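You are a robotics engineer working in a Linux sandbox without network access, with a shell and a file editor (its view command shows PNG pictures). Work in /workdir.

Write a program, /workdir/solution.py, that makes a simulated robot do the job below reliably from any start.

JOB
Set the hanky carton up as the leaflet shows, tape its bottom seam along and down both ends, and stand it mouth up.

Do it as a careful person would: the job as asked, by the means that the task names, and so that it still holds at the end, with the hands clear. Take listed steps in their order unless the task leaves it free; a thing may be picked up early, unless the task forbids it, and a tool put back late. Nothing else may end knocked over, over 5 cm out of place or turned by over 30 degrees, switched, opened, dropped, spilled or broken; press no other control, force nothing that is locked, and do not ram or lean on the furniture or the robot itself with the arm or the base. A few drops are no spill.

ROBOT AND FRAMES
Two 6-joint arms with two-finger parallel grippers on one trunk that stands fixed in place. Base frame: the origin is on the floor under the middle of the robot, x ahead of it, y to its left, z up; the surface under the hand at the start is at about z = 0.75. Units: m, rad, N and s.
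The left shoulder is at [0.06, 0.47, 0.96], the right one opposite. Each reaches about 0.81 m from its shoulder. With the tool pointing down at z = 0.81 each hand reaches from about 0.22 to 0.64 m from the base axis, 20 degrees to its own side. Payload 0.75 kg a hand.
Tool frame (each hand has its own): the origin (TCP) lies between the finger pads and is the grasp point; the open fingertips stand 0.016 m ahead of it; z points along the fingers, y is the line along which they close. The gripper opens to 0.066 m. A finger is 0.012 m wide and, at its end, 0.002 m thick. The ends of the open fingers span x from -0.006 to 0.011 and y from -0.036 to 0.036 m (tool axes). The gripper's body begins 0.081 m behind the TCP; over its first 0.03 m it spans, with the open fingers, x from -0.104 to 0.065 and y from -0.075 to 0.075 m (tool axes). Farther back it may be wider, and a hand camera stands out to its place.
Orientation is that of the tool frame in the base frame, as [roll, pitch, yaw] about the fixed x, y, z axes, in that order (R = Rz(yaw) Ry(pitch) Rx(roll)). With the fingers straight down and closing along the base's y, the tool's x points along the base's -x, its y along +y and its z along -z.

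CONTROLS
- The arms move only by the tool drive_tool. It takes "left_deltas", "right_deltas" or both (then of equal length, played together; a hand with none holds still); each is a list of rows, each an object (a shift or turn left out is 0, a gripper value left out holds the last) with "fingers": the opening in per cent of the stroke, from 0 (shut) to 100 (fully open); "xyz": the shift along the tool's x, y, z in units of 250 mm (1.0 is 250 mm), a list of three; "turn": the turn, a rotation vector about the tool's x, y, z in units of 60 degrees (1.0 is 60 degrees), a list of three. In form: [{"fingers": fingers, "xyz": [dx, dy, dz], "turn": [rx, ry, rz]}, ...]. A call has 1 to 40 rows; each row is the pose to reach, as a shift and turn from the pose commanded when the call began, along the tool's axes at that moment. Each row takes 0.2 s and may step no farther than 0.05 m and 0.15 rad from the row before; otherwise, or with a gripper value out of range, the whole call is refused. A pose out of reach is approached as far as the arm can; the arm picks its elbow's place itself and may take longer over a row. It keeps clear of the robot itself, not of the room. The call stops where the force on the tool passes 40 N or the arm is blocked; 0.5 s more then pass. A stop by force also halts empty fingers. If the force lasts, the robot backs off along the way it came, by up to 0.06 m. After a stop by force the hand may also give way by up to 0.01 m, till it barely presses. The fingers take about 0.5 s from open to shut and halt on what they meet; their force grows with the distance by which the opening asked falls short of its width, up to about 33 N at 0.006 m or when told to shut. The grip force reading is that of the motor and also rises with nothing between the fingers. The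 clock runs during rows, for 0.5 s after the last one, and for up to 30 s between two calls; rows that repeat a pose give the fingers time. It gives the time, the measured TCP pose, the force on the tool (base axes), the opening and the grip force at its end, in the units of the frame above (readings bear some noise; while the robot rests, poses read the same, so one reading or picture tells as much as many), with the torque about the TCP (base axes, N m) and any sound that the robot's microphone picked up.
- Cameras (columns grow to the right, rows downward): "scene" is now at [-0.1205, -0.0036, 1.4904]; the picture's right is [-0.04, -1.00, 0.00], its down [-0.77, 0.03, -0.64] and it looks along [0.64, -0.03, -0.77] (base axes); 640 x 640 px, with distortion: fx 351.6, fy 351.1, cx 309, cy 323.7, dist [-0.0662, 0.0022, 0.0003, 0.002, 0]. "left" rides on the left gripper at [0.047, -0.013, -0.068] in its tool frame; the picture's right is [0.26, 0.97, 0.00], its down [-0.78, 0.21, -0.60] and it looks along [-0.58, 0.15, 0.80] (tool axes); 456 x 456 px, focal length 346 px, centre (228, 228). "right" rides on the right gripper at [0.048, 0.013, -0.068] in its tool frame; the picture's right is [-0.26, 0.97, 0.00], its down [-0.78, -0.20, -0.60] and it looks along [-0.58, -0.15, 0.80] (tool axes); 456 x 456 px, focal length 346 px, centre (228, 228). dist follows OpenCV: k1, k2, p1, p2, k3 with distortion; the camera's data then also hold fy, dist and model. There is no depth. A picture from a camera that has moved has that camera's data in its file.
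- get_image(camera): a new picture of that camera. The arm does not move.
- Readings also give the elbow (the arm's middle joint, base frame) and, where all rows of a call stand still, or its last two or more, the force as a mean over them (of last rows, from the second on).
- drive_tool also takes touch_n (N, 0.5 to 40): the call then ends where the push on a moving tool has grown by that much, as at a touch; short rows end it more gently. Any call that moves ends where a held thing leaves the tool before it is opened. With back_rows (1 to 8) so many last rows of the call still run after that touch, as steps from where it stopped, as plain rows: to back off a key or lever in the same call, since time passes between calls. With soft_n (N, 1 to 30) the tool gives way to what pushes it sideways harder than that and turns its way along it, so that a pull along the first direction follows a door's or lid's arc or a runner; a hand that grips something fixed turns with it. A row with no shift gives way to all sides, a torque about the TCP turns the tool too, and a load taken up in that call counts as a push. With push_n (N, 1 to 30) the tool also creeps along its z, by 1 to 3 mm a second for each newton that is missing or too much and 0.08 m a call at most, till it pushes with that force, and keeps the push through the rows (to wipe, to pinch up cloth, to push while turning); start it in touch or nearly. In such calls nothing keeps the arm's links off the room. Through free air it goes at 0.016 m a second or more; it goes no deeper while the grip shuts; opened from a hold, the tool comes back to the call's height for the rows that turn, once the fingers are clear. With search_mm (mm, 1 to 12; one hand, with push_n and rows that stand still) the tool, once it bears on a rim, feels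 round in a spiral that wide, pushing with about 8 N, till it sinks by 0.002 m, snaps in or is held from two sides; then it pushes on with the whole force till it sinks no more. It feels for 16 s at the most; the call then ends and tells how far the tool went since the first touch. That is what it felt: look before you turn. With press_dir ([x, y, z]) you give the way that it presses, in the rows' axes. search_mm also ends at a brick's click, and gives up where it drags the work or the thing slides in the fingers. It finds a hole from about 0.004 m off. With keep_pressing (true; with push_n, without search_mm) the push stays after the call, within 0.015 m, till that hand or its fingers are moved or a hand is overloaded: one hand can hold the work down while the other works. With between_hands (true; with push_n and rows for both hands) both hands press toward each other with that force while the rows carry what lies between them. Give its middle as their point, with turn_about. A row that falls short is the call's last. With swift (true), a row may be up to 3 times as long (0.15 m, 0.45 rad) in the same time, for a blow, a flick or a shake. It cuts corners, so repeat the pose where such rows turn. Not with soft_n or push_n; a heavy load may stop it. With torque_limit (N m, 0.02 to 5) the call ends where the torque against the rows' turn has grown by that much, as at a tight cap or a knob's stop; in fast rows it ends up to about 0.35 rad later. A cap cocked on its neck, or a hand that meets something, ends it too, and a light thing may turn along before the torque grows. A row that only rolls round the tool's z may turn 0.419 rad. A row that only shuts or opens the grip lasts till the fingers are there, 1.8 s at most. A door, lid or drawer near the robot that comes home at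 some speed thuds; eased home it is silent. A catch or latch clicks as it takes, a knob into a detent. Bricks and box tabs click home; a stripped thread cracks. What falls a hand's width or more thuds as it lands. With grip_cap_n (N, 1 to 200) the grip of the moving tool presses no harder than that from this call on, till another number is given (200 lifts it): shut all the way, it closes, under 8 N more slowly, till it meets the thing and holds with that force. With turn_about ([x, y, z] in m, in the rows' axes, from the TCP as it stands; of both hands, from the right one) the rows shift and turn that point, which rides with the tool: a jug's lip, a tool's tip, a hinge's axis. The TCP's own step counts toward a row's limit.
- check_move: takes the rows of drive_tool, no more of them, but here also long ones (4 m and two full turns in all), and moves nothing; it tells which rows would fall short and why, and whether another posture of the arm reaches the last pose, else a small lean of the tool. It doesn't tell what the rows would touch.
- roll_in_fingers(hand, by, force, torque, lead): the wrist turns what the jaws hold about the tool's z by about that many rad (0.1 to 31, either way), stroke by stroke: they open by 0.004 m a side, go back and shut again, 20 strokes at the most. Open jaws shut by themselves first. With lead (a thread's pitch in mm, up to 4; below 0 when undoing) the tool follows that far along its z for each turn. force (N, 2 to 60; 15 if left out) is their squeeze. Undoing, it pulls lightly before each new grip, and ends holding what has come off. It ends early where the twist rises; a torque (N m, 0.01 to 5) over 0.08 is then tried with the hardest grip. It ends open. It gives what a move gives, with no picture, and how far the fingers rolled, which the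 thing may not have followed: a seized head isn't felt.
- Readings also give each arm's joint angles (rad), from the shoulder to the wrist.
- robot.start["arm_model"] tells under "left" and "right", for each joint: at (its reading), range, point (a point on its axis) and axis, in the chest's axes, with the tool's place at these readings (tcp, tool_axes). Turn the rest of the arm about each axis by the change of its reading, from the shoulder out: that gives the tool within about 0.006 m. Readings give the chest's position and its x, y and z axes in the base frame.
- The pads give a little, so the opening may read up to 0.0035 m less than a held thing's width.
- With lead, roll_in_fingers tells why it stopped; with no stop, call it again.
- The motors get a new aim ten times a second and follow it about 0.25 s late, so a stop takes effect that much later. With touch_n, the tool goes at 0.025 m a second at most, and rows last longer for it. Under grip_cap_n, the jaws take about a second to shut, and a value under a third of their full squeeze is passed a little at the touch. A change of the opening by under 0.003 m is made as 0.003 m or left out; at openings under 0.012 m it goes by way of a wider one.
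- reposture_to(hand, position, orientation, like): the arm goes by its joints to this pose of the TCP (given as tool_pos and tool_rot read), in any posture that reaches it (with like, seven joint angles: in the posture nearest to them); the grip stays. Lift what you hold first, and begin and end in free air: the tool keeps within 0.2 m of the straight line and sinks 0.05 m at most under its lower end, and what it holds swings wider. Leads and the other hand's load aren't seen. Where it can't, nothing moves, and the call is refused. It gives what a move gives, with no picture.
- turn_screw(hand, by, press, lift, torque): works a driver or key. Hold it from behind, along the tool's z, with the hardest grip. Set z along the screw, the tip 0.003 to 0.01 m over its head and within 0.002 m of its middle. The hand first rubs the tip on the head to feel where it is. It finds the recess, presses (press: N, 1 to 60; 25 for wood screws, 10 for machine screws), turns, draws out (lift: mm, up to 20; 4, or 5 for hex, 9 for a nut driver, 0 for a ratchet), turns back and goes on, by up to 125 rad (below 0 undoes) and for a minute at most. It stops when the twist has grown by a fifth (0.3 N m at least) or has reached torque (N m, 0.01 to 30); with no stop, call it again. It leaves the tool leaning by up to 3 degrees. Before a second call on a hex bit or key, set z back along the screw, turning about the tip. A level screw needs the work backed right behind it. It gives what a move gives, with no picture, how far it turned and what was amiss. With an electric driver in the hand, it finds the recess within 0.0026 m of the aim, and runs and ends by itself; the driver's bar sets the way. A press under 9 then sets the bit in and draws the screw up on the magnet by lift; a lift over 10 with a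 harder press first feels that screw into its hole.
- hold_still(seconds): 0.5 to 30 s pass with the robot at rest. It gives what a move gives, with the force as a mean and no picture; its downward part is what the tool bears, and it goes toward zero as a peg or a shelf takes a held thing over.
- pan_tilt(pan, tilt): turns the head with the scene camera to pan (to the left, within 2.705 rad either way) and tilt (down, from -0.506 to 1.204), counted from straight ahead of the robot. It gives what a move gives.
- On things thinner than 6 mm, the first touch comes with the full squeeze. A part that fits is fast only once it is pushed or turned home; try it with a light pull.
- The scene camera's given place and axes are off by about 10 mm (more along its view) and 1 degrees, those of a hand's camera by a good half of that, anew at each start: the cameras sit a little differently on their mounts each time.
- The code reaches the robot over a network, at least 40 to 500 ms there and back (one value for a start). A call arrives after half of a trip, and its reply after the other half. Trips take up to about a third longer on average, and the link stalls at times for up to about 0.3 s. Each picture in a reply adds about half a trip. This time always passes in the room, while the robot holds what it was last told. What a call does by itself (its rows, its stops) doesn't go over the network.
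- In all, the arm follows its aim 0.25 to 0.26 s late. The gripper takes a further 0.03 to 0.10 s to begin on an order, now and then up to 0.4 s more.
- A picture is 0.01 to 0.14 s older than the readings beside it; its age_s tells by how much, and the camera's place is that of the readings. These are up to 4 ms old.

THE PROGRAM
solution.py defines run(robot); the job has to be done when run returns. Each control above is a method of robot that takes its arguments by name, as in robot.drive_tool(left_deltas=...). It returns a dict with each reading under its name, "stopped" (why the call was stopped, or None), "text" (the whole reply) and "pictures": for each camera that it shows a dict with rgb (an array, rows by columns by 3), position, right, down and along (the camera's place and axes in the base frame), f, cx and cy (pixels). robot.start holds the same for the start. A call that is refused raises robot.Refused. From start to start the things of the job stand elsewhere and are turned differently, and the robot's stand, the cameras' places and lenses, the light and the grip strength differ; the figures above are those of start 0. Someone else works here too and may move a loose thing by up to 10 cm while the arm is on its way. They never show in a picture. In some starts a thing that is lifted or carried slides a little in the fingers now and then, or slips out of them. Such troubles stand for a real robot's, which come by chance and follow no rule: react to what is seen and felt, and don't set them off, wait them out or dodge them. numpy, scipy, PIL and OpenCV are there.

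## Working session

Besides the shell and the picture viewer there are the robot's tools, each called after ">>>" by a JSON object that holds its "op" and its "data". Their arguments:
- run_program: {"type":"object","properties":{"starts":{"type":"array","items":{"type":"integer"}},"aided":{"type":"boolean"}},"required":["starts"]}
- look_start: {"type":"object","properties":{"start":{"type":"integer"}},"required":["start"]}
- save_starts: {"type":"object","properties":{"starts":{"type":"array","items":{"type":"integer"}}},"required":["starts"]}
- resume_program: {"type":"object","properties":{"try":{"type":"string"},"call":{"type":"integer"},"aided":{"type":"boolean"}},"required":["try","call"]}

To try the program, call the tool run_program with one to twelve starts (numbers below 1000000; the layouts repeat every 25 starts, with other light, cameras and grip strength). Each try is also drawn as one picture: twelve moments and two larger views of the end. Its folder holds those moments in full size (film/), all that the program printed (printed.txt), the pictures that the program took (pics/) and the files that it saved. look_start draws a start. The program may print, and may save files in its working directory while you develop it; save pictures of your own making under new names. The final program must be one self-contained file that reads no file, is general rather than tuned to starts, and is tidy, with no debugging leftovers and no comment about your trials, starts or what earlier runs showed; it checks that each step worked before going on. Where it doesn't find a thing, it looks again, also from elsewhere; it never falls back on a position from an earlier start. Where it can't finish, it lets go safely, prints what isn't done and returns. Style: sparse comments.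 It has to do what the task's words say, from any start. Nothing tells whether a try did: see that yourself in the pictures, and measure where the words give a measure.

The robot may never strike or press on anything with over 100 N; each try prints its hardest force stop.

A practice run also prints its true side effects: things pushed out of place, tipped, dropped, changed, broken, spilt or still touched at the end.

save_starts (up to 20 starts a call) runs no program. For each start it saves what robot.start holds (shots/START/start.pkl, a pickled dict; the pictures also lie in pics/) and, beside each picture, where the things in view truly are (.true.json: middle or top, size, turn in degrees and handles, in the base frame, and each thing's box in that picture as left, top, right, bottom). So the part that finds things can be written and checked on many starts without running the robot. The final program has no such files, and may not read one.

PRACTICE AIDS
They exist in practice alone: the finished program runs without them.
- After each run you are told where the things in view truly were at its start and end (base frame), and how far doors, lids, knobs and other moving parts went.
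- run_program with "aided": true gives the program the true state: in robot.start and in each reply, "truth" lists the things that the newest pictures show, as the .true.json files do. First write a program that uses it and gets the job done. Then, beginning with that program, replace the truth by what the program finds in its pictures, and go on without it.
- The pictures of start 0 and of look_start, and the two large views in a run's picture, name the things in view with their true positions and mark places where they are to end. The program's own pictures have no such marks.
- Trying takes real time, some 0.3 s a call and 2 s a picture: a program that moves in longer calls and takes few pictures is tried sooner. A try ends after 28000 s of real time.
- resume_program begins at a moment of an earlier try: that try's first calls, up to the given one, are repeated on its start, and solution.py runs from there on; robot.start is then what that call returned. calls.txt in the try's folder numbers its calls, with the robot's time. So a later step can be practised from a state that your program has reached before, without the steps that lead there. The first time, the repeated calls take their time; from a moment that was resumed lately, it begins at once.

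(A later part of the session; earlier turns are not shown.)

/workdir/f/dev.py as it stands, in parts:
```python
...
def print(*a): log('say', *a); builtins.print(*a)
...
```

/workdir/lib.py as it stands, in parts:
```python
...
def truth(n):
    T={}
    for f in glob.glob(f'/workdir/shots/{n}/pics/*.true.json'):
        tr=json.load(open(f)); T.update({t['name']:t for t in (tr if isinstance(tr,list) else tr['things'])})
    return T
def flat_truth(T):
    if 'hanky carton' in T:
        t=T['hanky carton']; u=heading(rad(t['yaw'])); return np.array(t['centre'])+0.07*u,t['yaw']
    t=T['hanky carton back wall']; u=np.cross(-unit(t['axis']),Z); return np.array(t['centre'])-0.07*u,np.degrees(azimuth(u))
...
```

```bash
cd /workdir && cat f/50_open.py f/80_job.py
```

```text
# ---------------------------------------------------------------- the flat carton

SPAN = LONG + SHORT
FINGER_EDGE = (-0.0045, 0, 0.012)


def fence(point, outward, tilt):
    """Both open fingertips side by side against an edge that faces outward."""
    return tool(point, frame(-Z - outward * np.tan(rad(tilt)), outward), FINGER_EDGE)


def at_edges(centre, axis, span, heights, tilts=(14, 14)):
    return {h: fence(centre + SIDE[h] * axis * span / 2 + Z * z, SIDE[h] * axis, t) for h, z, t in zip(HANDS, heights, tilts)}


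def squeeze(rig, poses, force, **options):
    """Moves both hands while they press toward each other; gives the distance between them."""
    line = unit(np.subtract(*[p + R @ FINGER_EDGE for p, R in poses.values()]))
    rig.move(poses, push={h: SIDE[h] * force * line for h in HANDS}, **options)
    return norm(np.subtract(*[p + R @ FINGER_EDGE for p, R in map(rig.pose, HANDS)]))


def uprights(centre, axis):
    """For each hand the most upright tilt at which it reaches its fold, or None."""
    def fits(h, tilt):
        return all(reachable({h: at_edges(centre, axis, SPAN + gap, (z, z), (tilt, tilt))[h]}, 0.008, 0.014)
                   for gap, z in ((0.05, 0.003), (0, 0), (0.04, 0.07)))

    return [next((t for t in (4, 9, 14, -2, -8) if fits(h, t)), None) for h in HANDS]


def catch_edges(rig, centre, axis, check):
    """Feels for the table, then closes in just above it; gives the heights and tilts."""
    tilts = uprights(centre, axis)

    def poses(gap, heights):
        return at_edges(centre, axis, SPAN + 2 * gap, heights, tilts)

    above = poses(0.02, (0.07, 0.07))
    rig.swing(above, OPEN, {h: [above[h][0] + 0.05 * Z - 0.04 * SIDE[h] * Y] for h in HANDS})
    check()
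    rig.move(poses(0.022, (0.02, 0.02)), passes=1)
    rig.move(poses(0.022, (0.003, 0.003)), step=0.004, push={h: -3 * Z for h in HANDS})
    floor = np.array([(p + R @ FINGER_EDGE)[2] - TABLE for p, R in map(rig.pose, HANDS)])
    if floor.max() > 0.011:
        raise Trouble('a finger came down on the carton')
    floor = np.maximum(floor, floor.max() - 0.003)
    for gap, up in ((0.026, 0.014), (0.018, 0.006), (0.011, 0.003), (0.005, 0.0015)):
        rig.move(poses(gap, floor + up), step=0.005)
    squeeze(rig, poses(-0.001, floor + 0.001), 1, step=0.004)
    if squeeze(rig, poses(-0.001, floor + 0.001), 4) < SPAN - 0.014:
        raise Trouble("the fingers missed the carton's edges")
    return floor, tilts


def askew(axis):
    return wrap(azimuth(axis) + np.pi / 2)


def can_open(centre, u, front):
    """Both hands have to reach the folds, with their fingertips behind the table's front edge."""
    nearest = centre[0] - (SPAN / 2 + 0.026) * abs(u[0]) - OPEN / 2
    return abs(askew(u)) < rad(30) and nearest > front and None not in uprights(centre, u)


def drag_flat(rig, centre, u, goal, front, check):
    """Fingertips pressed on the flat carton slide it to the goal; if both hands reach it, they turn it crosswise there."""
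    def poses(place, angle, height):
        tips = {h: np.r_[(place + rot(Z * angle) @ spot)[:2], FLAT_TOP + height] for h, spot in spots.items()}
        ahead = {h: heading(azimuth(tip - SHOULDER[h])) for h, tip in tips.items()}
        return {h: tool(tip, frame(0.75 * ahead[h] - Z, -ahead[h])) for h, tip in tips.items()}

    turn, inset = np.clip(-askew(u), -rad(95), rad(95)), max(front + 0.085 - centre[0], 0) * X
    spots = {h: inset + SIDE[h] * 0.08 * heading(-np.pi / 2 - turn / 2) for h in HANDS}
    if not reachable(poses(centre, 0, 0.05)):
        hand = HANDS[int(centre[1] < 0)]
        turn, spots = 0, {hand: inset + 0.05 * heading(azimuth(SHOULDER[hand] - centre))}
    rig.swing(poses(centre, 0, 0.06), 0.02, {h: [p + 0.06 * Z] for h, (p, _) in poses(centre, 0, 0.06).items()})
    check()
    rig.move(poses(centre, 0, 0.015), passes=1)
    for place, angles in ((centre, [0]), (goal, np.linspace(0, turn, int(abs(turn) / 0.25) + 2))):
        stops = [poses(place, angle, 0.002) for angle in angles]
        rig.move({h: [stop[h] for stop in stops] for h in spots}, step=0.01, push={h: -4 * Z for h in spots})
    rig.move(poses(goal, turn, 0.004))
    rig.move(poses(goal, turn, 0.06))


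def open_tube(rig, old, new, check):
    """Squeezes the two folds together until the tube is bent past square, so that it springs back to square."""
    centre, u = new

    def tube(angle, slope, tilts):
        across = np.sqrt(LONG ** 2 + SHORT ** 2 + 2 * LONG * SHORT * np.cos(rad(angle)))
        rise = np.arcsin(SHORT * np.sin(rad(angle)) / across) - rad(slope)
        left = 0.015 + LONG * np.sin(rad(slope))
        return at_edges(centre, u, across * np.cos(rise), (left, left + across * np.sin(rise)), tilts)

    squeeze(rig, at_edges(*old, SPAN, *catch_edges(rig, *old, check)), 8)
    squeeze(rig, at_edges(*old, SPAN, (0.025, 0.028), (10, 10)), 9, step=0.006)
    for stand in [old] + stands(old, new, int(1 + abs(wrap(azimuth(u) - azimuth(old[1]))) / 0.2 + norm(centre - old[0]) / 0.1)):
        across = squeeze(rig, at_edges(*stand, SPAN, (0.07, 0.08), (14, 12)), 10, step=0.015)
    for tilts, force in (((18, 12), 13), ((22, 12), 16), ((27, 12), 17), ((30, 12), 19), ((30, 16), 21), ((30, 19), 21), ((30, 22), 21)):
        if across > SPAN - 0.008:
            across = squeeze(rig, at_edges(*new, SPAN, (0.075, 0.08), tilts), force)
    for step in ((45, 17, (28, 16)), (60, 21, (28, 19)), (75, 26, (30, 21)), (95, 33, (36, 21)), (115, 39, (43, 21)), (134, 42, (50, 21))):
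        squeeze(rig, tube(*step), 13, step=0.008)
    for angle, slope, tilts, force in ((122, 32, (50, 28), 7), (110, 20, (50, 36), 4), (98, 8, (48, 42), 2)):
        squeeze(rig, tube(angle, slope, tilts), force, step=0.01)
    rig.move({h: rig.by(h, SIDE[h] * 0.05 * u + 0.02 * Z) for h in HANDS}, step=0.015)


# ---------------------------------------------------------------- the job

def withdraw(rig, *hands):
    """Lets go, backs off along the fingers and parks, as far as each is possible."""
    rig.relax(*hands)
    rig.load.update({h: EMPTY for h in hands})
    with contextlib.suppress(Trouble):
        rig.move({h: rig.aim[h] for h in hands}, {h: min(rig.width(h) + 0.03, OPEN) for h in hands})
        rig.move({h: rig.by(h, 0.03 * Z - 0.05 * rig.aim[h][1][:, 2]) for h in hands}, step=0.015)
    with contextlib.suppress(Trouble):
        rig.park(*hands)
        for h in hands:
            rig.reposture(h, PARKED)


def stands_at(carton, place, u):
    return norm(carton.place - place) < 0.04 and norm(carton.u - u) < 0.22


class Job:
    def __init__(self, rig):
        self.rig, self.eyes = rig, Eyes(rig)
        edge = self.front = self.eyes.table_edge()
        self.turning, opening, folding, self.end = (np.array([max(least, edge + depth), y, TABLE]) for depth, least, y in (
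            (0.13, 0.36, 0), (0.15, 0.435, 0.01), (0.097, 0.4, 0), (0.12, 0.42, 0.03)))
        self.opening, self.folding = (opening, -Y), (folding, heading(rad(-92)))
        bearing = np.arccos((max(0.395, edge + 0.1) - SHOULDER['right'][0]) / 0.502)
        self.taping = np.r_[SHOULDER['right'][:2], TABLE] + 0.502 * heading(bearing), heading(bearing - rad(89))
        self.home = self.rest = None
        self.opened, self.creased, self.taped, self.strips = False, False, False, 0

    def check(self, carton):
        return lambda: self.eyes.confirm_carton(carton)

    def grasp_gun(self):
        pose = self.eyes.gun()
        over_gun(self.rig, *pose)
        self.eyes.confirm_gun(*pose)
        self.home, self.rest = self.home or pose, self.rest or pose
        take_gun(self.rig, *pose)
        return pose

    def shift_gun(self, origin, G):
        rig, self.rest = self.rig, (origin, G)
        if skew(*self.grasp_gun()) * skew(origin, G) < 0:
            rig.move({'right': rig.by('right', 0.14 * Z)}, step=0.02)
            over_gun(rig, origin, G)
        else:
            rig.move({'right': rig.by('right', 0.045 * Z)}, step=0.015)
        lay_gun(rig, origin, G)

    def clear_gun(self, flat):
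        """Lays the gun aside, out of the hands' way."""
        origin, G = self.eyes.gun()
        for y in np.arange(-0.4, -0.52, -0.015):
            aside = np.array([min(origin[0], 0.52), y, origin[2]])
            turned = rot(Z * (azimuth(aside - SHOULDER['right']) + np.copysign(rad(20), skew(origin, G))))
            if gun_gap(aside, turned, flat.place, flat.u) > 0.03:
                break
        self.shift_gun(aside, turned)

    def return_gun(self):
        for _ in range(3):
            origin, G = self.eyes.gun()
            if norm(origin - self.home[0] + (G - self.home[1]) @ HANDLE) < 0.022 and abs(rvec(G @ self.home[1].T)[2]) < 0.35:
                return
            self.shift_gun(*self.home)
        raise Trouble('the tape gun is not back in its place')

    def drag(self, flat):
        drag_flat(self.rig, flat.place, flat.u, self.turning, self.front, self.check(flat))
        self.rig.park(*HANDS)

    def open(self, flat):
        self.opened = True
        open_tube(self.rig, (flat.place, flat.u), self.opening, self.check(flat))
        self.rig.park(*HANDS)

    def stand(self, tube):
        stand_up(self.rig, tube.place + (SHORT / 2 + 0.003) * Z, tube.u, *self.folding, self.check(tube))
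        let_go(self.rig, 'right', -Y)

    def slide(self, box):
        goal = self.taping if self.creased else self.folding
        self.rig.park('right')
        hold_back(self.rig, 'left', box.place, box.u, self.check(box))
        carry(self.rig, 'left', (box.place, box.u), goal)
        let_go(self.rig, 'left', goal[1])

    def fold_left(self, box):
        hold_short(self.rig, 'right', box.place, box.u, self.check(box))
        box = self.eyes.again(box)
        fold_first(self.rig, box.place, box.u)
        let_go(self.rig, 'right', box.u)

    def fold_right(self, box):
        hold_back(self.rig, 'left', box.place, box.u, self.check(box))
        fold_second(self.rig, box.place, box.u)
        let_go(self.rig, 'left', box.u)

    def crease(self, box):
        crease_shorts(self.rig, box.place, box.u, self.check(box))
        self.creased = True

    def fold_longs(self, box):
        fold_long(self.rig, box.place, box.u, self.check(box))

    def shift(self, box):
        beside_corners(self.rig, box.place, box.u)
        self.eyes.confirm_carton(box)
        lift_box(self.rig, (box.place, diagonal(box.u)), (self.taping[0], diagonal(self.taping[1])), False)

    def tape_seam(self, box):
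        rig, eyes = self.rig, self.eyes
        rig.park('right')
        hold_lid(rig, box.place, box.u, self.check(box))
        box = eyes.carton(CLOSED, FOLDED)
        if min(box.flaps) < 75 and not self.strips:
            raise Trouble('the long flaps are not held shut')
        self.grasp_gun()
        raise_gun(rig, box.place, box.u)
        held = eyes.held_gun()
        self.strips += 1
        tape(rig, box.place, box.u, held)
        self.taped = True
        over_gun(rig, *self.rest)
        lay_gun(rig, *self.rest)

    def inspect(self, sound):
        if not sound and self.strips < 3:
            self.taped = False
            raise Trouble('the tape does not run along the seam and down both ends')
        if not sound:
            print('Not done: the tape does not run along the whole seam and down both ends.')

    def flip(self, box):
        eyes, place, u = self.eyes, box.place, box.u
        self.inspect(eyes.seam_is_taped(place, u) and eyes.tail_is_long('scene', place, -u))
        beside_corners(self.rig, place, u)
        eyes.confirm_carton(box)
        self.inspect(eyes.tail_is_long('right', place, u))
        lift_box(self.rig, (place, diagonal(u)), (self.end, heading(rad(-84))), True)

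    def next_step(self, carton):
        """What the carton needs next, and the shapes to look for after that."""
        front, right, back, left = carton.flaps
        same = carton.rest, 88, tuple(carton.flaps)
        if carton.rest == 'lying':
            if carton.shear > 20:
                return self.stand, STANDING, TUBE
            origin, G = self.eyes.gun()
            if origin[1] > self.taping[0][1] - 0.235:
                return self.clear_gun, FLAT
            free = gun_gap(origin, G, carton.place, carton.u) > 0.068 and can_open(carton.place, carton.u, self.front)
            return (self.open, TUBE, FLAT) if free else (self.drag, FLAT)
        if self.taped:
            return self.flip, UPRIGHT, CLOSED
        if self.strips or min(front, back) > 24:
            return (self.tape_seam, CLOSED) if stands_at(carton, *self.taping) else (self.shift, same)
        if not stands_at(carton, *(self.taping if self.creased else self.folding)):
            return self.slide, same
        if self.creased:
            return self.fold_longs, FOLDED
        return (self.fold_left, ONE_IN) if left < 30 else (self.fold_right, TWO_IN) if right < 30 else (self.crease, CREASED)

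    def recover(self):
        """Gets both hands clear; a gun that is still held goes back to where it lay."""
        rig = self.rig
        for _ in range(3):
            if rig.load['right'] is EMPTY or rig.width('right') < 0.012:
                break
            rig.relax('right')
            with contextlib.suppress(Trouble):
                rig.move({'right': rig.by('right', 0.05 * Z + 0.07 * unit(SHOULDER['right'] - rig.aim['right'][0]))}, step=0.012)
                withdraw(rig, 'left')
                p, R = rig.aim['right']
                rig.move({'right': (np.array([p[0], min(p[1], -0.2), max(p[2], 1.08)]), R)}, step=0.012)
                over_gun(rig, *self.rest)
                lay_gun(rig, *self.rest)
        withdraw(rig, *HANDS)

    def work(self):
        """Looks at the carton and does what it needs next, until it stands mouth up."""
        shapes, tries = self.possible(), collections.Counter()
        while True:
            try:
                carton = self.eyes.carton(*shapes)
                if carton.rest == 'mouth up':
                    return self.return_gun()
                step, *shapes = self.next_step(carton)
                tries[step] += 1
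                if tries[step] > 7:
                    break
                step(carton)
            except Trouble as trouble:
                tries['again'] += 1
                if tries['again'] > 12:
                    raise
                print(f'Looking again, since {trouble}.')
                self.recover()
                shapes = self.possible()
        raise Trouble('a step does not have its effect')

    def possible(self):
        if self.taped:
            return CLOSED, UPRIGHT
        return (FOLDED, CREASED, CLOSED) if self.creased else SHAPES[:5] if self.opened else (FLAT,)


def run(robot):
    rig, job = Rig(robot), None
    try:
        rig.calibrate()
        job = Job(rig)
        job.work()
        print('The carton is set up, taped and stands mouth up.')
    except Trouble as trouble:
        print(f'Not done: the carton is not taped and stood mouth up with the gun put back, since {trouble}.')
        if job is None:
            return withdraw(rig, *HANDS)
        job.recover()
        if job.home:
            with contextlib.suppress(Trouble):
                job.return_gun()
            job.recover()
```

```bash
cd /workdir && cat f/60_tape.py f/dev.py m/d.py m/a.py
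```

```text
# ---------------------------------------------------------------- taping

ROLLER, ROLLER_R = np.array([0.1055, -0.06, 0]), 0.012
HANDLE = np.array([-0.078, -0.026, -0.006])
END = LONG / 2 + 0.003 + ROLLER_R
GRASP, CARRIED = (frame([np.sin(tilt), 0, -np.cos(tilt)], X) for tilt in rad([27, 30]))
HELD = -HANDLE @ CARRIED, CARRIED.T


def gun_axes(lean, travel):
    """The gun upright on its roller, its handle leaning ahead by so many degrees."""
    return frame(np.cross(Z, travel), -travel * np.sin(rad(lean)) - Z * np.cos(rad(lean)))


def skew(origin, G):
    """The lying gun's angle to the arm; at zero the wrist would come to the end of its roll."""
    return wrap(azimuth(G[:, 0]) - azimuth(origin + G @ HANDLE - SHOULDER['right']))


def handle_pose(origin, G, up, grasp=CARRIED):
    angle = skew(origin, G)
    return origin + G @ HANDLE + up * Z, rot(Z * np.copysign(max(rad(9) - abs(angle), 0), angle)) @ G @ grasp


def gun_gap(origin, G, centre, u):
    """The room between the lying gun and the flat carton."""
    points = (origin - centre + np.array([[0, 0, 0], [-0.19, -0.026, 0], ROLLER]) @ G.T) @ np.c_[u, np.cross(Z, u)]
    return min(norm(np.maximum(np.abs(points) - [SPAN / 2, HIGH / 2 + FLAP], 0), axis=1) - [0.053, 0.015, 0.015])


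def over_gun(rig, origin, G):
    p, R = handle_pose(origin, G, 0.14)
    rig.swing({'right': (p, R)}, via={'right': [np.r_[p[:2], np.clip(rig.aim['right'][0][2], p[2], 1.0)]]})


def take_gun(rig, origin, G):
    rig.move({'right': handle_pose(origin, G, 0.042, GRASP)}, OPEN, step=0.025, passes=1)
    if not rig.lower('right', handle_pose(origin, G, 0, GRASP)) or not 0.017 < rig.grip('right', 0) < 0.028:
        raise Trouble("the tape gun's handle was missed")
    rig.load['right'] = (3.0, HELD[0], HELD[0] + HELD[1] @ ROLLER)


def lay_gun(rig, origin, G):
    rig.move({'right': handle_pose(origin, G, 0.045)}, step=0.02, passes=1)
    rig.lower('right', handle_pose(origin, G, 0.002))
    rig.load['right'] = EMPTY
    rig.grip('right', OPEN)
    rig.move({'right': handle_pose(origin, G, 0.14)}, step=0.02)
    rig.park('right')


def lean_on(rig, pose, force):
    push = force / 4
    for _ in range(4):
        rig.move({'left': pose}, step=0.012, push={'left': -push * Z})
        miss = force - rig.force('left')[2]
        if abs(miss) < 3:
            break
        push = np.clip(push + miss / 2.5, 0.5, force)


def hold_lid(rig, place, u, check):
    R = frame(u * np.cos(rad(42)) - Z * np.sin(rad(42)), -Z)
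    tip = np.r_[(place - 0.035 * u)[:2], LID]
    rig.swing({'left': tool(tip + 0.075 * Z, R)}, OPEN)
    check()
    rig.move({'left': tool(tip + 0.07 * Z, R)}, passes=1)
    lean_on(rig, tool(tip + 0.005 * Z, R), 21)


def hold_side(rig, place, u):
    """Holds the lid beside the seam, out of the gun's way."""
    v = np.cross(Z, u)
    R = frame(rot(Z * rad(30)) @ -v - Z * np.tan(rad(34)), -Z)
    tip = np.r_[(place - 0.015 * u + 0.03 * v)[:2], LID]
    rig.swing({'left': tool(tip + 0.035 * Z, R)}, 0, {'left': [tip + 0.06 * Z + 0.08 * v - 0.06 * u]})
    lean_on(rig, tool(tip + 0.007 * Z, R), 15)


def lift_off(rig, away):
    rig.move({'left': rig.aim['left']})
    rig.move({'left': [rig.by('left', 0.025 * Z), rig.by('left', 0.05 * Z + away)]}, step=0.025)


def on_seam(place, u, held, along, up, lean):
    """The tool pose that puts the roller's axle so far along the seam from its middle, and so far above the lid."""
    R = gun_axes(lean, -u) @ held[1].T
    return np.r_[place[:2], LID + up] - along * u - R @ (held[0] + held[1] @ ROLLER), R


def raise_gun(rig, place, u):
    rig.move({'right': rig.by('right', (0.14 if rig.aim['right'][0][1] < place[1] - 0.22 else 0.26) * Z)}, step=0.02)
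    pose = on_seam(place, u, HELD, -END - 0.03, 0.03, -35)
    rig.swing({'right': pose}, via={'right': [pose[0] + 0.04 * u - 0.03 * np.cross(Z, u)]})


class Roller:
    """The tape gun's roller on the carton. A stop is a place along the seam, a height and a lean."""

    def __init__(self, rig, place, u, held):
        self.rig, self.seam = rig, (place, u, held)
        self.hold, self.felt, self.spot, self.laid = rig.push['left'], np.zeros(3), None, None

    def reaches(self, stop):
        return reachable({'right': on_seam(*self.seam, *stop)}, 0.006)

    def move(self, stop, force=0 * Z, brace=None, step=0.006, passes=0):
        rig, (p, R) = self.rig, on_seam(*self.seam, *stop)
        ways, push = {'right': (p + self.felt, R)}, {'right': force}
        if brace is not None:
            ways['left'], push['left'] = rig.aim['left'], self.hold - brace * force
        rig.heard.clear()
        rig.move(ways, step=step, passes=passes, push=push)
        self.spot = np.clip(stop[:2], [ROLLER_R - END, -HIGH], [END - ROLLER_R, 0])
        if 'rip' in rig.heard:
            self.laid = self.spot

    def press(self, stop, normal, force, follow=0.008, **options):
        """Also shifts later stops to where the card is felt."""
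        self.move(stop, -force * normal, **options)
        lag = self.rig.pose('right')[0] - self.rig.aim['right'][0]
        if norm(lag) > 0.024:
            raise Trouble('the tape gun left the carton')
        self.gap = -lag @ normal
        self.felt = np.clip(self.felt - np.clip(0.8 * self.gap, -0.3 * follow, follow) * normal, -0.018, 0.018)

    def run(self, stops, normal, force, **options):
        """Tape is heard to run every 2 cm; where it stays silent for longer, the roller rubs on with more force."""
        ahead = np.array([normal[2], normal @ self.seam[1], 0])
        for stop in stops:
            for k in range(7):
                self.press(stop + 0.003 * (k % 2) * ahead, normal, force, **options)
                if 'snap' in self.rig.heard:
                    raise Trouble('the tape parted')
                if self.laid is not None and norm(self.spot - self.laid) < 0.0205:
                    break
                force = min(force + 0.8, 9.5)
            if self.laid is None:
                raise Trouble('the tape does not stick')
        return force


def tape(rig, place, u, held):
    """Up the right end, along the seam and down the left end, where tilting the gun cuts the tape."""
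    roller, before = Roller(rig, place, u, held), (-END - 0.02, -0.052, -48)
    if not roller.reaches(before):
        raise Trouble('the tape gun has turned in the hand')
    steep = next((lean for lean in (-60, -56, -52) if roller.reaches((-END - 0.006, -0.052, lean))), -48)
    roller.move(before, step=0.02, passes=1)
    roller.move((-END, -0.052, steep), -2 * u, 0.6)
    force = roller.run([(-END, up, steep) for up in (-0.052, -0.039, -0.026)] + [(-END, -0.013, steep / 2 - 23)], u, 5, brace=0.6)
    roller.run([(-END, -0.001, -44)], u, min(force, 5.5), brace=0.6, follow=0)
    roller.move((0.003 - END, 0.009, -38), -2 * u, 0.3)
    roller.move((0.014 - END, 0.016, -30), -u, 0)
    roller.move((0.027 - END, 0.014, -22))
    roller.run([(a, ROLLER_R, lean) for a, lean in ((-0.092, -18), (-0.071, -12), (-0.05, -7))], Z, 5.2, follow=0.003)
    lift_off(rig, 0.13 * np.cross(Z, u) - 0.12 * u)
    roller.felt[:2] /= 2
    roller.run([(a, ROLLER_R, 3 + 200 * a) for a in np.linspace(-0.028, 0.081, 6)], Z, 5.2, follow=0.002)
    roller.run([(0.101, ROLLER_R, 24)], Z, 4.5, follow=0)
    roller.move((0.101, ROLLER_R, 32), -1.5 * Z)
    roller.move((0.101, ROLLER_R, 54), -1.5 * Z, step=0.015)
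    hold_side(rig, place, u)
    for stop, force in (((END - 0.002, 0.011, 58), 1), ((END + 0.007, 0, 66), 0), ((END + 0.005, -0.011, 74), 0)):
        roller.move(stop, -force * Z)
    for _ in range(4):
        roller.run([(END, -0.011, 74)], -u, 5.5, step=0.002)
        if roller.gap < 0.003:
            break
    roller.run([(END, up, 74) for up in (-0.022, -0.033, -0.044, -0.055)], -u, 6.5)
    for lean, force in ((64, 5.5), (55, 5), (48, 4.5), (42, 4), (36, 4), (31, 4)):
        roller.press((END, -0.055, lean), -u, force, follow=0.003, step=0.008)
        if 'snap' in rig.heard:
            break
    roller.move((END + 0.03, -0.05, lean))
    roller.move((END + 0.05, 0.01, lean))
    lift_off(rig, 0.04 * Y)
    rig.park('left')
    rig.move({'right': [rig.by('right', 0.03 * Z - 0.04 * Y), rig.by('right', 0.06 * Z - 0.2 * Y + 0.06 * X)]}, step=0.012)


import pickle, builtins, sys
DRY = '/tmp/dry' in __import__('os').getcwd()
np.set_printoptions(precision=3, suppress=True, linewidth=200)
_log = open('log.txt', 'w'); TRUTH = {}; SNAP = {}; VIEWS = []; RIG = [None]; JOB = []; QUIET = [False]; NOTE = {}
def log(*a): builtins.print(*a, file=_log, flush=True)
def mm(v): return '[' + ' '.join(f'{x*1000:.0f}' for x in v) + ']'
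class Spy:
    def __init__(s, robot, n): s.r = robot; s.n = n; s.start = robot.start; s.Refused = robot.Refused; s.note(robot.start)
    def note(s, r):
        for t in r.get('truth', None) or []: TRUTH[t['name']] = t
    def __getattr__(s, name):
        def call(**k):
            g = RIG[0]
            if JOB: NOTE['job'] = {k: v for k, v in JOB[0].__dict__.items() if k not in ('rig', 'eyes')}
            if g: NOTE['_q'] = {h: g.told_joints(h) for h in HANDS}; NOTE['_sag'] = g.sag; SNAP[s.n] = pickle.dumps((g.error, g.sent, g.aim, g.trim, NOTE, TRUTH, g.push, g.drag, g.load))
            s.n += 1; r = getattr(s.r, name)(**k); s.note(r)
            extra = [l for l in r['text'].split('\n') if not l.startswith(('time_s', 'left_', 'right_', 'chest', 'head')) and 'joints allow' not in l and 'stops so far' not in l]
            if name != 'get_image' and ([e for e in extra if e.replace(', rip', '') != 'heard: rip'] or r['stopped']): log('  !!', s.n, name, ' | '.join(e[:60 if 'touch_n' in k else 260] for e in extra))
            return r
        return call
def angles():
    d = {n.replace('hanky carton ', '').replace('bottom', 'B').replace('top', 'T').replace(' flap', '').replace(' ', ''): t['now'] for n, t in TRUTH.items() if 'hanky' in n and 'now' in t}
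    t = TRUTH.get('hanky carton')
    if not t: return ''
    return f"W={d.get('leftwall',0):.0f} " + ' '.join(f'{k[0]+k[-1]}={d[k]:.0f}' for k in sorted(d, key=lambda k: k[-1] + k[0]) if abs(d[k]) > 2 and 'wall' not in k) + f" {mm(t['centre'])} {t['yaw']:.0f}/{t['tilt']}"
def state(g, hands, tag):
    if not QUIET[0]: log(g.robot.n, f"{g.reply['time_s']:.0f}s", tag, *[f"{h[0]}{mm(g.pose(h)[0])} e{mm(g.pose(h)[0]-g.aim[h][0])} F{mm(g.force(h)/1000)}" + (f" p{norm(g.push[h]):.1f} w{g.width(h)*1000:.1f} T{norm(g.reply[h+'_wrist_torque']):.2f} {','.join(g.heard)}" if g.load[h][0] else f' w{g.width(h)*1000:.0f}' if tag != 'm' else '') for h in hands], angles().split('[')[0][:5]+'['+angles().split('[')[-1] if g.load['right'][0] else angles())
def _wrap(name, hands, tag):
    f = getattr(Rig, name)
    def w(g, *a, **k):
        r = f(g, *a, **k); state(g, hands(a), tag); return r
    setattr(Rig, name, w)
_cal = Rig.calibrate
def cal(g): QUIET[0] = True; _cal(g); QUIET[0] = False
Rig.calibrate = cal
_wrap('lower', lambda a: a[:1], 'low'); _wrap('move', lambda a: a[0], 'm'); _wrap('swing', lambda a: a[0], 'sw'); _wrap('grip', lambda a: a[:1], 'g'); _wrap('wait', lambda a: [], 'wait')
REC = []
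_send = Rig.send
def send(g, rows, grip, options):
    for h in rows:
        w = min(off_trunk(*displaced(h, ps, g.told_joints(h), g.error[h][6:])) for ps in rows[h])
        if w < 0: log('  !! deck', g.robot.n + 1, h, round(w, 3))
    r = _send(g, rows, grip, options); REC.append((g.robot.n, {k: v for k, v in g.reply.items() if k not in ('pictures', 'truth', 'text')}, dict(g.sent), list(rows))); return r
Rig.send = send
_look = Rig.look
def look(g, cam):
    v = _look(g, cam); VIEWS.append((g.robot.n, dict(v.__dict__), dict(TRUTH), {h: (g.pose(h), g.width(h)) for h in HANDS})); return v
Rig.look = look
_init = Rig.__init__
def init(g, robot):
    _init(g, Spy(robot, RESUME[0] if RESUME else 0)); RIG[0] = g
    if RESUME:
        g.error, g.sent, g.aim, tr, n, t, *pu = pickle.loads(RESUME[1]); g.trim = tr if pu else g.trim; g.push = pu[0] if pu else g.push; g.drag = pu[1] if len(pu) > 1 else g.drag; g.load = pu[2] if len(pu) > 2 else g.load; NOTE.update(n); g.sag = n.get('_sag', g.sag); TRUTH.update({**t, **TRUTH})
Rig.__init__ = init
def true_box():
    t = TRUTH['hanky carton']; u = heading(rad(t['yaw']))
    return (np.array(t['centre']) + TRUTH['hanky carton back wall']['centre']) / 2, u, np.cross(Z, u)
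def true_gun():
    t = TRUTH['blue tape gun']; G = rot(Z * rad(t['yaw']))
    return np.array(t['centre']) + G @ [0.035, 0.0095, 0], G
def standing():
    t = TRUTH['hanky carton back wall']; u = heading(rad(TRUTH['hanky carton']['yaw'])); c = np.array(t['centre']) - 0.0715 * np.cross(Z, u); c[2] = TABLE; return c, u
def gunlog(g):
    p,R=g.pose('right'); G=R@CARRIED.T; O=p-G@HANDLE; t=TRUTH['blue tape gun']
    log('   gun: centre off',mm((np.array(t['centre'])-(O+G@[-0.035,-0.0095,0]))@G),'handle off',mm((np.array(t['handles'][0])-(O+G@[-0.1287,-0.0258,0]))@G),t['tilt'],[n for n in TRUTH if 'tape' in n or 'strip' in n][2:])
def true_carton():
    t = TRUTH['hanky carton back wall']; v = -unit(t['axis']); u = unit(np.subtract(t['pivot'], t['centre'])); u = unit(u - v * (u @ v)); n = np.cross(u, v)
    W = rad(180 - t['now']); return np.array(t['centre']) - 0.0715 * (np.cos(W) * u + np.sin(W) * n), u, v, np.degrees(W)
def _eye(name, f):
    g = getattr(Eyes, name)
    def w(e, *a):
        t = __import__('time').process_time()
        try: r = g(e, *a)
        except Trouble as x: log(e.rig.robot.n, 'see', name, 'FAILED', angles()); NOTE.setdefault('tags', {})[e.rig.robot.n] = 'failed ' + name; raise
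        NOTE.setdefault('tags', {})[e.rig.robot.n] = name; log(e.rig.robot.n, f"{e.rig.reply['time_s']:.0f}s see", f(e, r), f"({__import__('time').process_time()-t:.0f}s)"); return r
    setattr(Eyes, name, w)
def _carton(e, r):
    out = f'{r.rest} {mm(r.place[:2])} {np.degrees(azimuth(r.u)):.0f} W{r.shear:.0f} {r.flaps} q{r.seen:.2f}/{r.merit:.0f}'
    if 'hanky carton back wall' in TRUTH:
        c, u, v, W = true_carton(); out += f' d{mm((r.place-c)[:2])} {np.degrees(wrap(azimuth(r.u)-azimuth(u))):.0f} ' + angles().split('[')[0]
    return out
_eye('carton', _carton); _eye('table_edge', lambda e, r: f'edge {r:.3f}')
_eye('gun', lambda e, r: f'gun {mm(r[0][:2])} {np.degrees(azimuth(r[1][:,0])):.0f}' + (f' d{mm((r[0]-true_gun()[0])[:2])}' if 'blue tape gun' in TRUTH else ''))
_eye('held_gun', lambda e, r: f'held {mm((r[0]+r[1]@HANDLE)@HELD[1])} {np.degrees(rvec(HELD[1].T@r[1])).round(1)}')
_eye('tail_is_long', lambda e, r: f'tail {r}'); _eye('seam_is_taped', lambda e, r: f'seam {r}')
_tc = tape_contrast
def tape_contrast(v, a, b, c, n):
    r = _tc(v, a, b, c, n); log('say contrast', (r if n > 2 else _tc(v, a, b, c, 4)).round(2)); return r
def print(*a): log('say', *a); builtins.print(*a)
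_ns = Job.next_step
def ns(j, c):
    JOB[:] = [j]; r = _ns(j, c); log('say step', r[0].__name__); return r
Job.next_step = ns
_fe = fit_errors
def fit_errors(views):
    r = _fe(views); log('say agree', dict(r[1])); return r
real_run = run
def resumed(robot):
    j = Job.__new__(Job); j.rig = Rig(robot); j.rig.head = GAZES[0]; j.eyes = Eyes(j.rig); j.__dict__.update(NOTE['job']); JOB[:] = [j]; return j
def _staged(name):
    f = globals()[name]
    def w(*a, **k):
        log('--', name); 
        return f(*a, **k)
    globals()[name] = w
for _n in 'open_tube drag_flat stand_up crease_shorts fold_short hold_back carry fold_long hold_lid take_gun lay_gun tape hold_side lift_box withdraw'.split(): _staged(_n)
if DRY:
    _pose = Rig.pose; Rig.pose = lambda g, h: g.aim[h] if h in g.aim and g.push[h].any() else _pose(g, h)
def run(robot):
    try: main(robot)
    except (SystemError, Trouble) as e: log('ENDED', repr(e))
    finally:
        g = RIG[0]; NOTE['_q'] = {h: g.told_joints(h) for h in HANDS}; NOTE['_sag'] = g.sag; SNAP[g.robot.n] = pickle.dumps((g.error, g.sent, g.aim, g.trim, NOTE, TRUTH, g.push, g.drag, g.load))
        pickle.dump(SNAP, open('snap.pkl', 'wb')); pickle.dump(VIEWS, open('views.pkl', 'wb')); pickle.dump(REC, open('rec.pkl', 'wb'))

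from scipy.optimize import least_squares
def true_held(g):
    g.look('scene'); t=TRUTH['blue tape gun']; p,R=g.pose('right'); G0=R@CARRIED.T; O0=p-G0@HANDLE
    def f(x):
        G=G0@rot(x[3:]); O=O0+G0@x[:3]
        return np.r_[(O+G@[-0.035,-0.0095,0]-t['centre'])/0.0005,(O+G@[-0.1287,-0.0258,0]-t['handles'][0])/0.0005,(np.degrees(np.arccos(G[2,2]))-t['tilt'])/0.4,np.degrees(wrap(azimuth(G[:,0])-rad(t['yaw'])))*norm(G[:2,0])**2/0.5,x[3:]/0.1]
    x=least_squares(f,np.zeros(6)+1e-3).x; O,G=O0+G0@x[:3],G0@rot(x[3:])
    log('   held: shift',mm(x[:3]+np.cross(x[3:],HANDLE)),'rot',np.degrees(x[3:]).round(1))
    return O,G
def rollerlog(g,place,u):
    O,G=true_held(g); c,u=standing(); B=np.c_[-u,np.cross(Z,u),Z]
    log('   roller',mm((O+G@ROLLER-np.r_[c[:2],LID])@B),'axis',np.degrees(G[:,2]@B)[[0,2]].round(1),'lean',round(np.degrees(np.arctan2(G[:,0]@u,-G[2,0]))),g.heard)
def main(robot):
    g=Rig(robot); g.calibrate(); j=Job(g); JOB[:]=[j]
    def truth():
        g.look('scene'); c,u,v,W=true_carton(); log('   true',mm(c[:2]),round(np.degrees(azimuth(u))),W); return np.r_[c[:2],TABLE],u
    c,u=truth(); 
    def go(goal,turn):
        c,u=truth(); log('   want',mm(goal[:2]),round(np.degrees(azimuth(u)))+turn); drag_flat(g,c,heading(rad(-90-turn)),goal,j.front,lambda:0); g.park(*HANDS)
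    for k in range(2):
        c,u=truth(); go(j.turning,int(np.clip(-np.degrees(askew(u)),-95,95)))
    go(j.turning+[0.1,0.1,0],0); go(j.turning,90); go(j.turning+[-0.05,0.03,0],-40); go(j.turning,-50); go(j.turning+[0.08,-0.13,0],0); go(j.turning,20)
    truth()
def main(robot):
    real_run(robot)
```

```bash
cd /workdir && ls -d runs/09* && for d in runs/091*; do echo $d; f=$(find $d -name log.txt | head -1); grep -n -E "true|want|!!|ENDED|edge" $f | cut -c1-220 | head -30; done; cat t11.py | head -30; sed -n 1,200p lib.py | cut -c1-200 | head -70
```

```text
runs/090_start117
runs/091_start102
runs/091_start117
runs/091_start102
2:30 45s see edge 0.228 (2s)
3:   true [411 -6] -168 2.0
4:   true [411 -6] -168 2.0
5:   true [411 -6] -168 2.0
6:   want [360 0] -90
15:   true [348 20] -95 2.0
16:   true [348 20] -95 2.0
17:   want [360 0] -90
26:   true [350 -3] -92 2.0
27:   want [460 100] -92
36:   true [462 98] -94 2.0
37:   want [360 0] -4
42:  !! 64 drive_tool right hand out of reach, approached as far as the arm can: row 10 (row 10: the arm can't take that pose from this posture; short by 0.004 m and 0.017 rad)
43:ENDED OutOfReach('a pose is out of reach')
runs/091_start117
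2:30 43s see edge 0.316 (2s)
3:   true [466 2] 78 2.0
4:   true [466 2] 78 2.0
5:   true [466 2] 78 2.0
6:   want [446 0] -17
15:   true [459 -19] 1 2.0
16:   true [459 -19] 1 2.0
17:   want [446 0] -90
26:   true [460 -33] -58 2.0
27:   want [546 100] -58
36:   true [550 98] -58 2.0
37:   want [446 0] 32
46:   true [430 13] 18 2.0
47:   want [396 30] -22
56:   true [407 21] -13 2.0
57:   want [446 0] -63
66:   true [460 -8] -46 2.0
67:   want [526 -130] -46
76:   true [522 -130] -42 2.0
77:   want [446 0] -22
82:  !! 99 drive_tool right hand out of reach, approached as far as the arm can: row 13 (row 13: the arm can't take that pose from this posture; short by 0.009 m and 0.017 rad)
83:ENDED OutOfReach('a pose is out of reach')
from lib import *
rng=np.random.default_rng(int(sys.argv[2]) if len(sys.argv)>2 else 0)
class Fake:
    def swing(s,*a,**k): pass
    def move(s,ways,**k): s.w=getattr(s,'w',[])+[ways]
res=collections.Counter(); bad=[]
for n in range(int(sys.argv[1])):
    e=rng.choice([0.22,0.27,0.32,0.32]); spot=np.array([max(0.36,e+0.13),0,TABLE])
    c=np.array([min(e+rng.uniform(0.06,0.27),0.58),rng.uniform(-0.27,0.14),TABLE]); u=heading(rng.uniform(-np.pi,np.pi) if n%2 else rad(rng.normal()*20-88)); seq=''; c0,u0=c,u
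    for k in range(7):
        if can_open(c,u,e): seq+='O'; break
        p=plan_turn(c,u,spot,e)
        if p:
            (o,a),(w,b),span=p; R=rot(Z*(azimuth(b)-azimuth(a))); c=w+R@(c-o)+np.r_[rng.normal(size=2)*0.007,0]; u=rot(Z*rng.normal()*0.04)@R@u; seq+='L' if span>0.3 else 's'
        else:
            f=Fake()
            try: rake_flat(f,c,u,spot,lambda:0)
            except Trouble: seq+='X'; break
            a,b=list(f.w[1].values())[0]; d=b[0]-a[0]; d[2]=0; c=c+d*(1-0.014/norm(d)); seq+='r'
    res[len(seq) if seq[-1]=='O' else 'fail']+=1
    if seq[-1]!='O' or len(seq)>5: print(e,(c0[:2]*1000).round(),round(np.degrees(azimuth(u0))),seq,(c[:2]*1000).round(),round(np.degrees(azimuth(u))))
print(res)
import glob,pickle,sys
exec(''.join(open(f).read() for f in sorted(glob.glob('/workdir/f/[0-8]*.py'))))
np.set_printoptions(precision=3,suppress=True,linewidth=200)
def views(run):
    d=sorted(glob.glob('runs/*'))[-1] if run=='last' else sorted(glob.glob(f'runs/{run}*'))[0]
    out=[]
    for n,vd,T,H in pickle.load(open(d+'/views.pkl','rb')):
        v=View.__new__(View); v.__dict__.update(vd); v.n,v.T,v.H=n,T,H; out.append(v)
    return out
def crop(v,P,r,S=500,lines=(),gain=None):
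    x,y=v.project(np.array(P)); k=S/(2*r)
    M=np.array([[k,0,S/2-k*x],[0,k,S/2-k*y]])
    im=cv2.warpAffine(v.rgb,M,(S,S),flags=cv2.INTER_CUBIC)
    g=gain or 235/np.percentile(v.rgb,99)
    im=(255*np.clip(im*g/255,0,1)**0.7).astype(np.uint8)
    for L in lines:
        uv=v.project(np.array(L))*k+M[:,2]
        cv2.polylines(im,[np.round(uv*16).astype(np.int32)],False,(255,0,0),1,cv2.LINE_AA,4)
    cv2.putText(im,str(v.n),(3,14),0,0.5,(255,255,0),1)
    return im
def save(ims,cols,f='v/a.png'):
    h=max(i.shape[0] for i in ims); w=max(i.shape[1] for i in ims)
    ims=[np.pad(i,((0,h-i.shape[0]),(0,w-i.shape[1]),(0,0))) for i in ims]
    while len(ims)%cols: ims.append(np.zeros_like(ims[0]))
    cv2.imwrite(f,np.vstack([np.hstack(ims[i:i+cols]) for i in range(0,len(ims),cols)])[...,::-1])
import json
def shot(n):
    st=pickle.load(open(f'shots/{n}/start.pkl','rb')); tr=json.load(open(glob.glob(f'shots/{n}/pics/*scene*.true.json')[0]))
    v=View(st['pictures']['scene'],'scene'); v.n=n; v.T={t['name']:t for t in (tr if isinstance(tr,list) else tr['things'])}; return v
def top(v,z=0.75,x=(0.15,0.85),y=(-0.6,0.5),px=0.003):
    xs,ys=np.arange(x[1],x[0],-px),np.arange(y[1],y[0],-px); P=np.stack(np.broadcast_arrays(xs[:,None],ys[None],z),-1)
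    im=cv2.remap(v.rgb,v.project(P).astype(np.float32),None,cv2.INTER_LINEAR)
    return (255*np.clip(im*(235/np.percentile(v.rgb,99))/255,0,1)**0.7).astype(np.uint8)
def upright(v,P,r,S):
    d=v.project(np.array(P)+0.01*Z)-v.project(np.array(P)); im=crop(v,P,r*1.45,int(S*1.45)); n=im.shape[0]
    M=cv2.getRotationMatrix2D((n/2,n/2),np.degrees(np.arctan2(d[0],-d[1])),1); M[:,2]-=(n-S)/2
    im=cv2.warpAffine(im,M,(S,S)); cv2.putText(im,str(v.n),(3,14),0,0.5,(255,255,0),1); return im
def truth(n):
    T={}
    for f in glob.glob(f'/workdir/shots/{n}/pics/*.true.json'):
        tr=json.load(open(f)); T.update({t['name']:t for t in (tr if isinstance(tr,list) else tr['things'])})
    return T
def flat_truth(T):
    if 'hanky carton' in T:
        t=T['hanky carton']; u=heading(rad(t['yaw'])); return np.array(t['centre'])+0.07*u,t['yaw']
    t=T['hanky carton back wall']; u=np.cross(-unit(t['axis']),Z); return np.array(t['centre'])-0.07*u,np.degrees(azimuth(u))
def tagged(run):
    d=sorted(glob.glob(f'runs/{run}*'))[0]; sn=pickle.load(open(d+'/snap.pkl','rb')); tags=pickle.loads(sn[max(sn)])[4].get('tags',{})
    V=views(run)
    for v in V: v.tag=tags.get(v.n,''); v.run=d[5:]
    return V
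def true_carton(T):
    t=T['hanky carton back wall']; v=-unit(t['axis']); u=unit(np.subtract(t['pivot'],t['centre'])); u=unit(u-v*(u@v)); n=np.cross(u,v)
    W=rad(180-t['now']); return np.array(t['centre'])-0.0715*(np.cos(W)*u+np.sin(W)*n),u,v,np.degrees(W)
def joints_of(v):
    return {h:posture(h,v.H[h][0],1) for h in HANDS}
def draw(v,P,r,S,strokes,mask=None):
    w=View.__new__(View); w.__dict__.update(v.__dict__)
    if mask is not None: w.rgb=v.rgb.copy(); w.rgb[mask>0]=w.rgb[mask>0]*[0.6,0.6,0.6]+[0,0,60]
    return crop(w,P,r,S,[s for s in strokes])
def avg_sight(V,v,layers=tones,least=0.03):
    S=[w for w in V if w.name=='scene' and v.n-3<w.n<=v.n]
    return Sight(v,arm_mask(v,joints_of(v)),layers(np.mean([w.rgb for w in S],0)),least)
```

```bash
cd /workdir && cat > t12.py <<'E'
from lib import *
for n in range(25):
    T=truth(n); c,yaw=flat_truth(T)
    out=f'{n:2d} flat {(c[:2]*1000).round()} {yaw:.0f} '
    for k,t in T.items():
        if 'hanky' in k and 'flat' not in k and 'stack' not in k: continue
        if 'tape roll' in k or 'table' in k: continue
        p=t.get('centre',t.get('top'))
        out+=f"| {k[:9]} {(np.array(p[:2])*1000).round().astype(int)} {t.get('yaw',0):.0f}"
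    print(out[:230])
print({k:t.get('size') for k,t in T.items() if 'hanky' not in k})
E
python3 t12.py 2>&1 | head -40
```

```text
 0 flat [497. -16.] -83 | blue tape [ 463 -285] 10| marker pe [605 425] 7
 1 flat [ 419. -212.] -69 | marker pe [555 225] 7| blue tape [ 459 -516] -22| carton le [727 -78] -93
 2 flat [410.  -6.] -168 | marker pe [555 275] 7| blue tape [ 463 -434] -1
 3 flat [ 437. -193.] -63 | blue tape [ 476 -474] -22| carton le [715 -43] -73| marker pe [605 275] 7
 4 flat [409.  75.] -98 | blue tape [ 439 -285] 0| carton le [730  40] -90| marker pe [555 425] 7
 5 flat [ 514. -106.] -97 | marker pe [655 325] 7| blue tape [ 517 -420] 6
 6 flat [457.   8.] -97 | blue tape [ 466 -352] 8| marker pe [605 375] 7
 7 flat [388.  34.] 7 | blue tape [ 383 -261] -14| carton le [680 101] -91| marker pe [505 375] 7
 8 flat [414.  -4.] -113 | marker pe [555 375] 7| blue tape [ 462 -362] 7
 9 flat [449.  29.] -69 | marker pe [605 375] 7| carton le [723  66] -89| blue tape [ 453 -320] 12
10 flat [ 387. -139.] -81 | marker pe [555 275] 7| carton le [714 -73] -81| blue tape [ 413 -455] -8
11 flat [464. -54.] -80 | blue tape [ 413 -292] -13
12 flat [444. -62.] -86 | blue tape [ 490 -335] 0
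13 flat [ 457. -149.] -65 | blue tape [ 520 -514] -12
14 flat [501.  22.] -91 | marker pe [655 425] 7| blue tape [ 542 -218] 4
15 flat [484.   2.] -2 | blue tape [ 473 -308] 12
16 flat [ 405. -136.] -104 | blue tape [ 439 -485] 0| carton le [ 730 -160] -90| marker pe [555 225] 7
17 flat [468.   3.] 78 | blue tape [ 539 -448] -18
18 flat [ 476. -167.] -87 | blue tape [ 544 -442] -14
19 flat [ 426. -139.] -74 | blue tape [ 506 -526] 15| carton le [755 -74] -100
20 flat [ 422. -109.] -118 | blue tape [ 471 -432] -29| marker pe [605 325] 7
21 flat [ 403. -107.] -98 | marker pe [555 275] 7| blue tape [ 440 -448] -4| carton le [703 -65] -79
22 flat [399.  24.] -140 | marker pe [555 375] 7| blue tape [ 452 -344] 17
23 flat [402. -88.] -79 
24 flat [ 380. -142.] -72 | blue tape [ 418 -407] -9| carton le [711  -4] -85| marker pe [555 325] 7
{'blue tape gun': [0.307, 0.125, 0.058], 'carton leaflet': [0.42, 0.193, 0.265], 'marker pen': [0.135, 0.02, 0.018]}
```

```bash
cd /workdir && ls runs/091_start102 runs/091_start102/film | head -40; sed -n 6,15p runs/091_start102/log.txt | cut -c1-200; grep -n "DECKS" -r f_old1 f_old2 | head -4 | cut -c1-200
```

```text
runs/091_start102:
calls.txt
film
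film.png
log.txt
pics
printed.txt
rec.pkl
snap.pkl
solution.py
views.pkl

runs/091_start102/film:
00_0s.png
01_20s.png
02_32s.png
03_45s.png
04_57s.png
05_59s.png
06_66s.png
07_77s.png
08_83s.png
09_97s.png
10_109s.png
11_120s.png
   want [360 0] -90
-- drag_flat
34 64s sw l[456 64 835] e[2 1 1] F[0 -0 2] w20 r[354 -76 835] e[-1 -0 1] F[-1 1 3] w20 
35 65s m l[456 64 791] e[1 0 1] F[-0 0 2] r[354 -75 789] e[-1 0 -0] F[0 -0 2] 
36 66s m l[457 64 780] e[2 1 3] F[-4 5 17] r[354 -76 779] e[-1 -1 3] F[-10 -12 24] 
37 70s m l[314 77 780] e[10 7 4] F[2 1 8] r[401 -66 779] e[-3 4 3] F[-8 -6 19] 
38 71s m l[302 70 780] e[-3 -0 2] F[0 1 -1] r[403 -66 780] e[-1 3 2] F[-1 2 1] 
39 72s m l[305 71 835] e[0 1 0] F[0 -0 -2] r[409 -71 836] e[5 -1 2] F[2 2 -3] 
40 77s sw l[433 356 1129] e[-1 2 0] F[-3 1 -4] w20 r[434 -355 1128] e[-0 -1 -1] F[-2 -1 -2] w20 
   true [348 20] -95 2.0
f_old2/10_rig.py:12:DECKS = np.array([[0.18, 0.83], [0.205, 0.8]])
f_old2/10_rig.py:41:    return ((p + HULL @ R.T)[:, None, [0, 2]] - DECKS).max(2).min()
```

```bash
cd /workdir && python3 -c "
import cv2,numpy as np
ims=[cv2.resize(cv2.imread('runs/091_start102/film/'+f),None,fx=1,fy=1) for f in ('06_66s.png','07_77s.png')]
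print(ims[0].shape); im=np.hstack(ims); cv2.imwrite('v/a.png',cv2.resize(im,None,fx=1100/im.shape[1],fy=1100/im.shape[1]))"
```

```text
(400, 640, 3)
```

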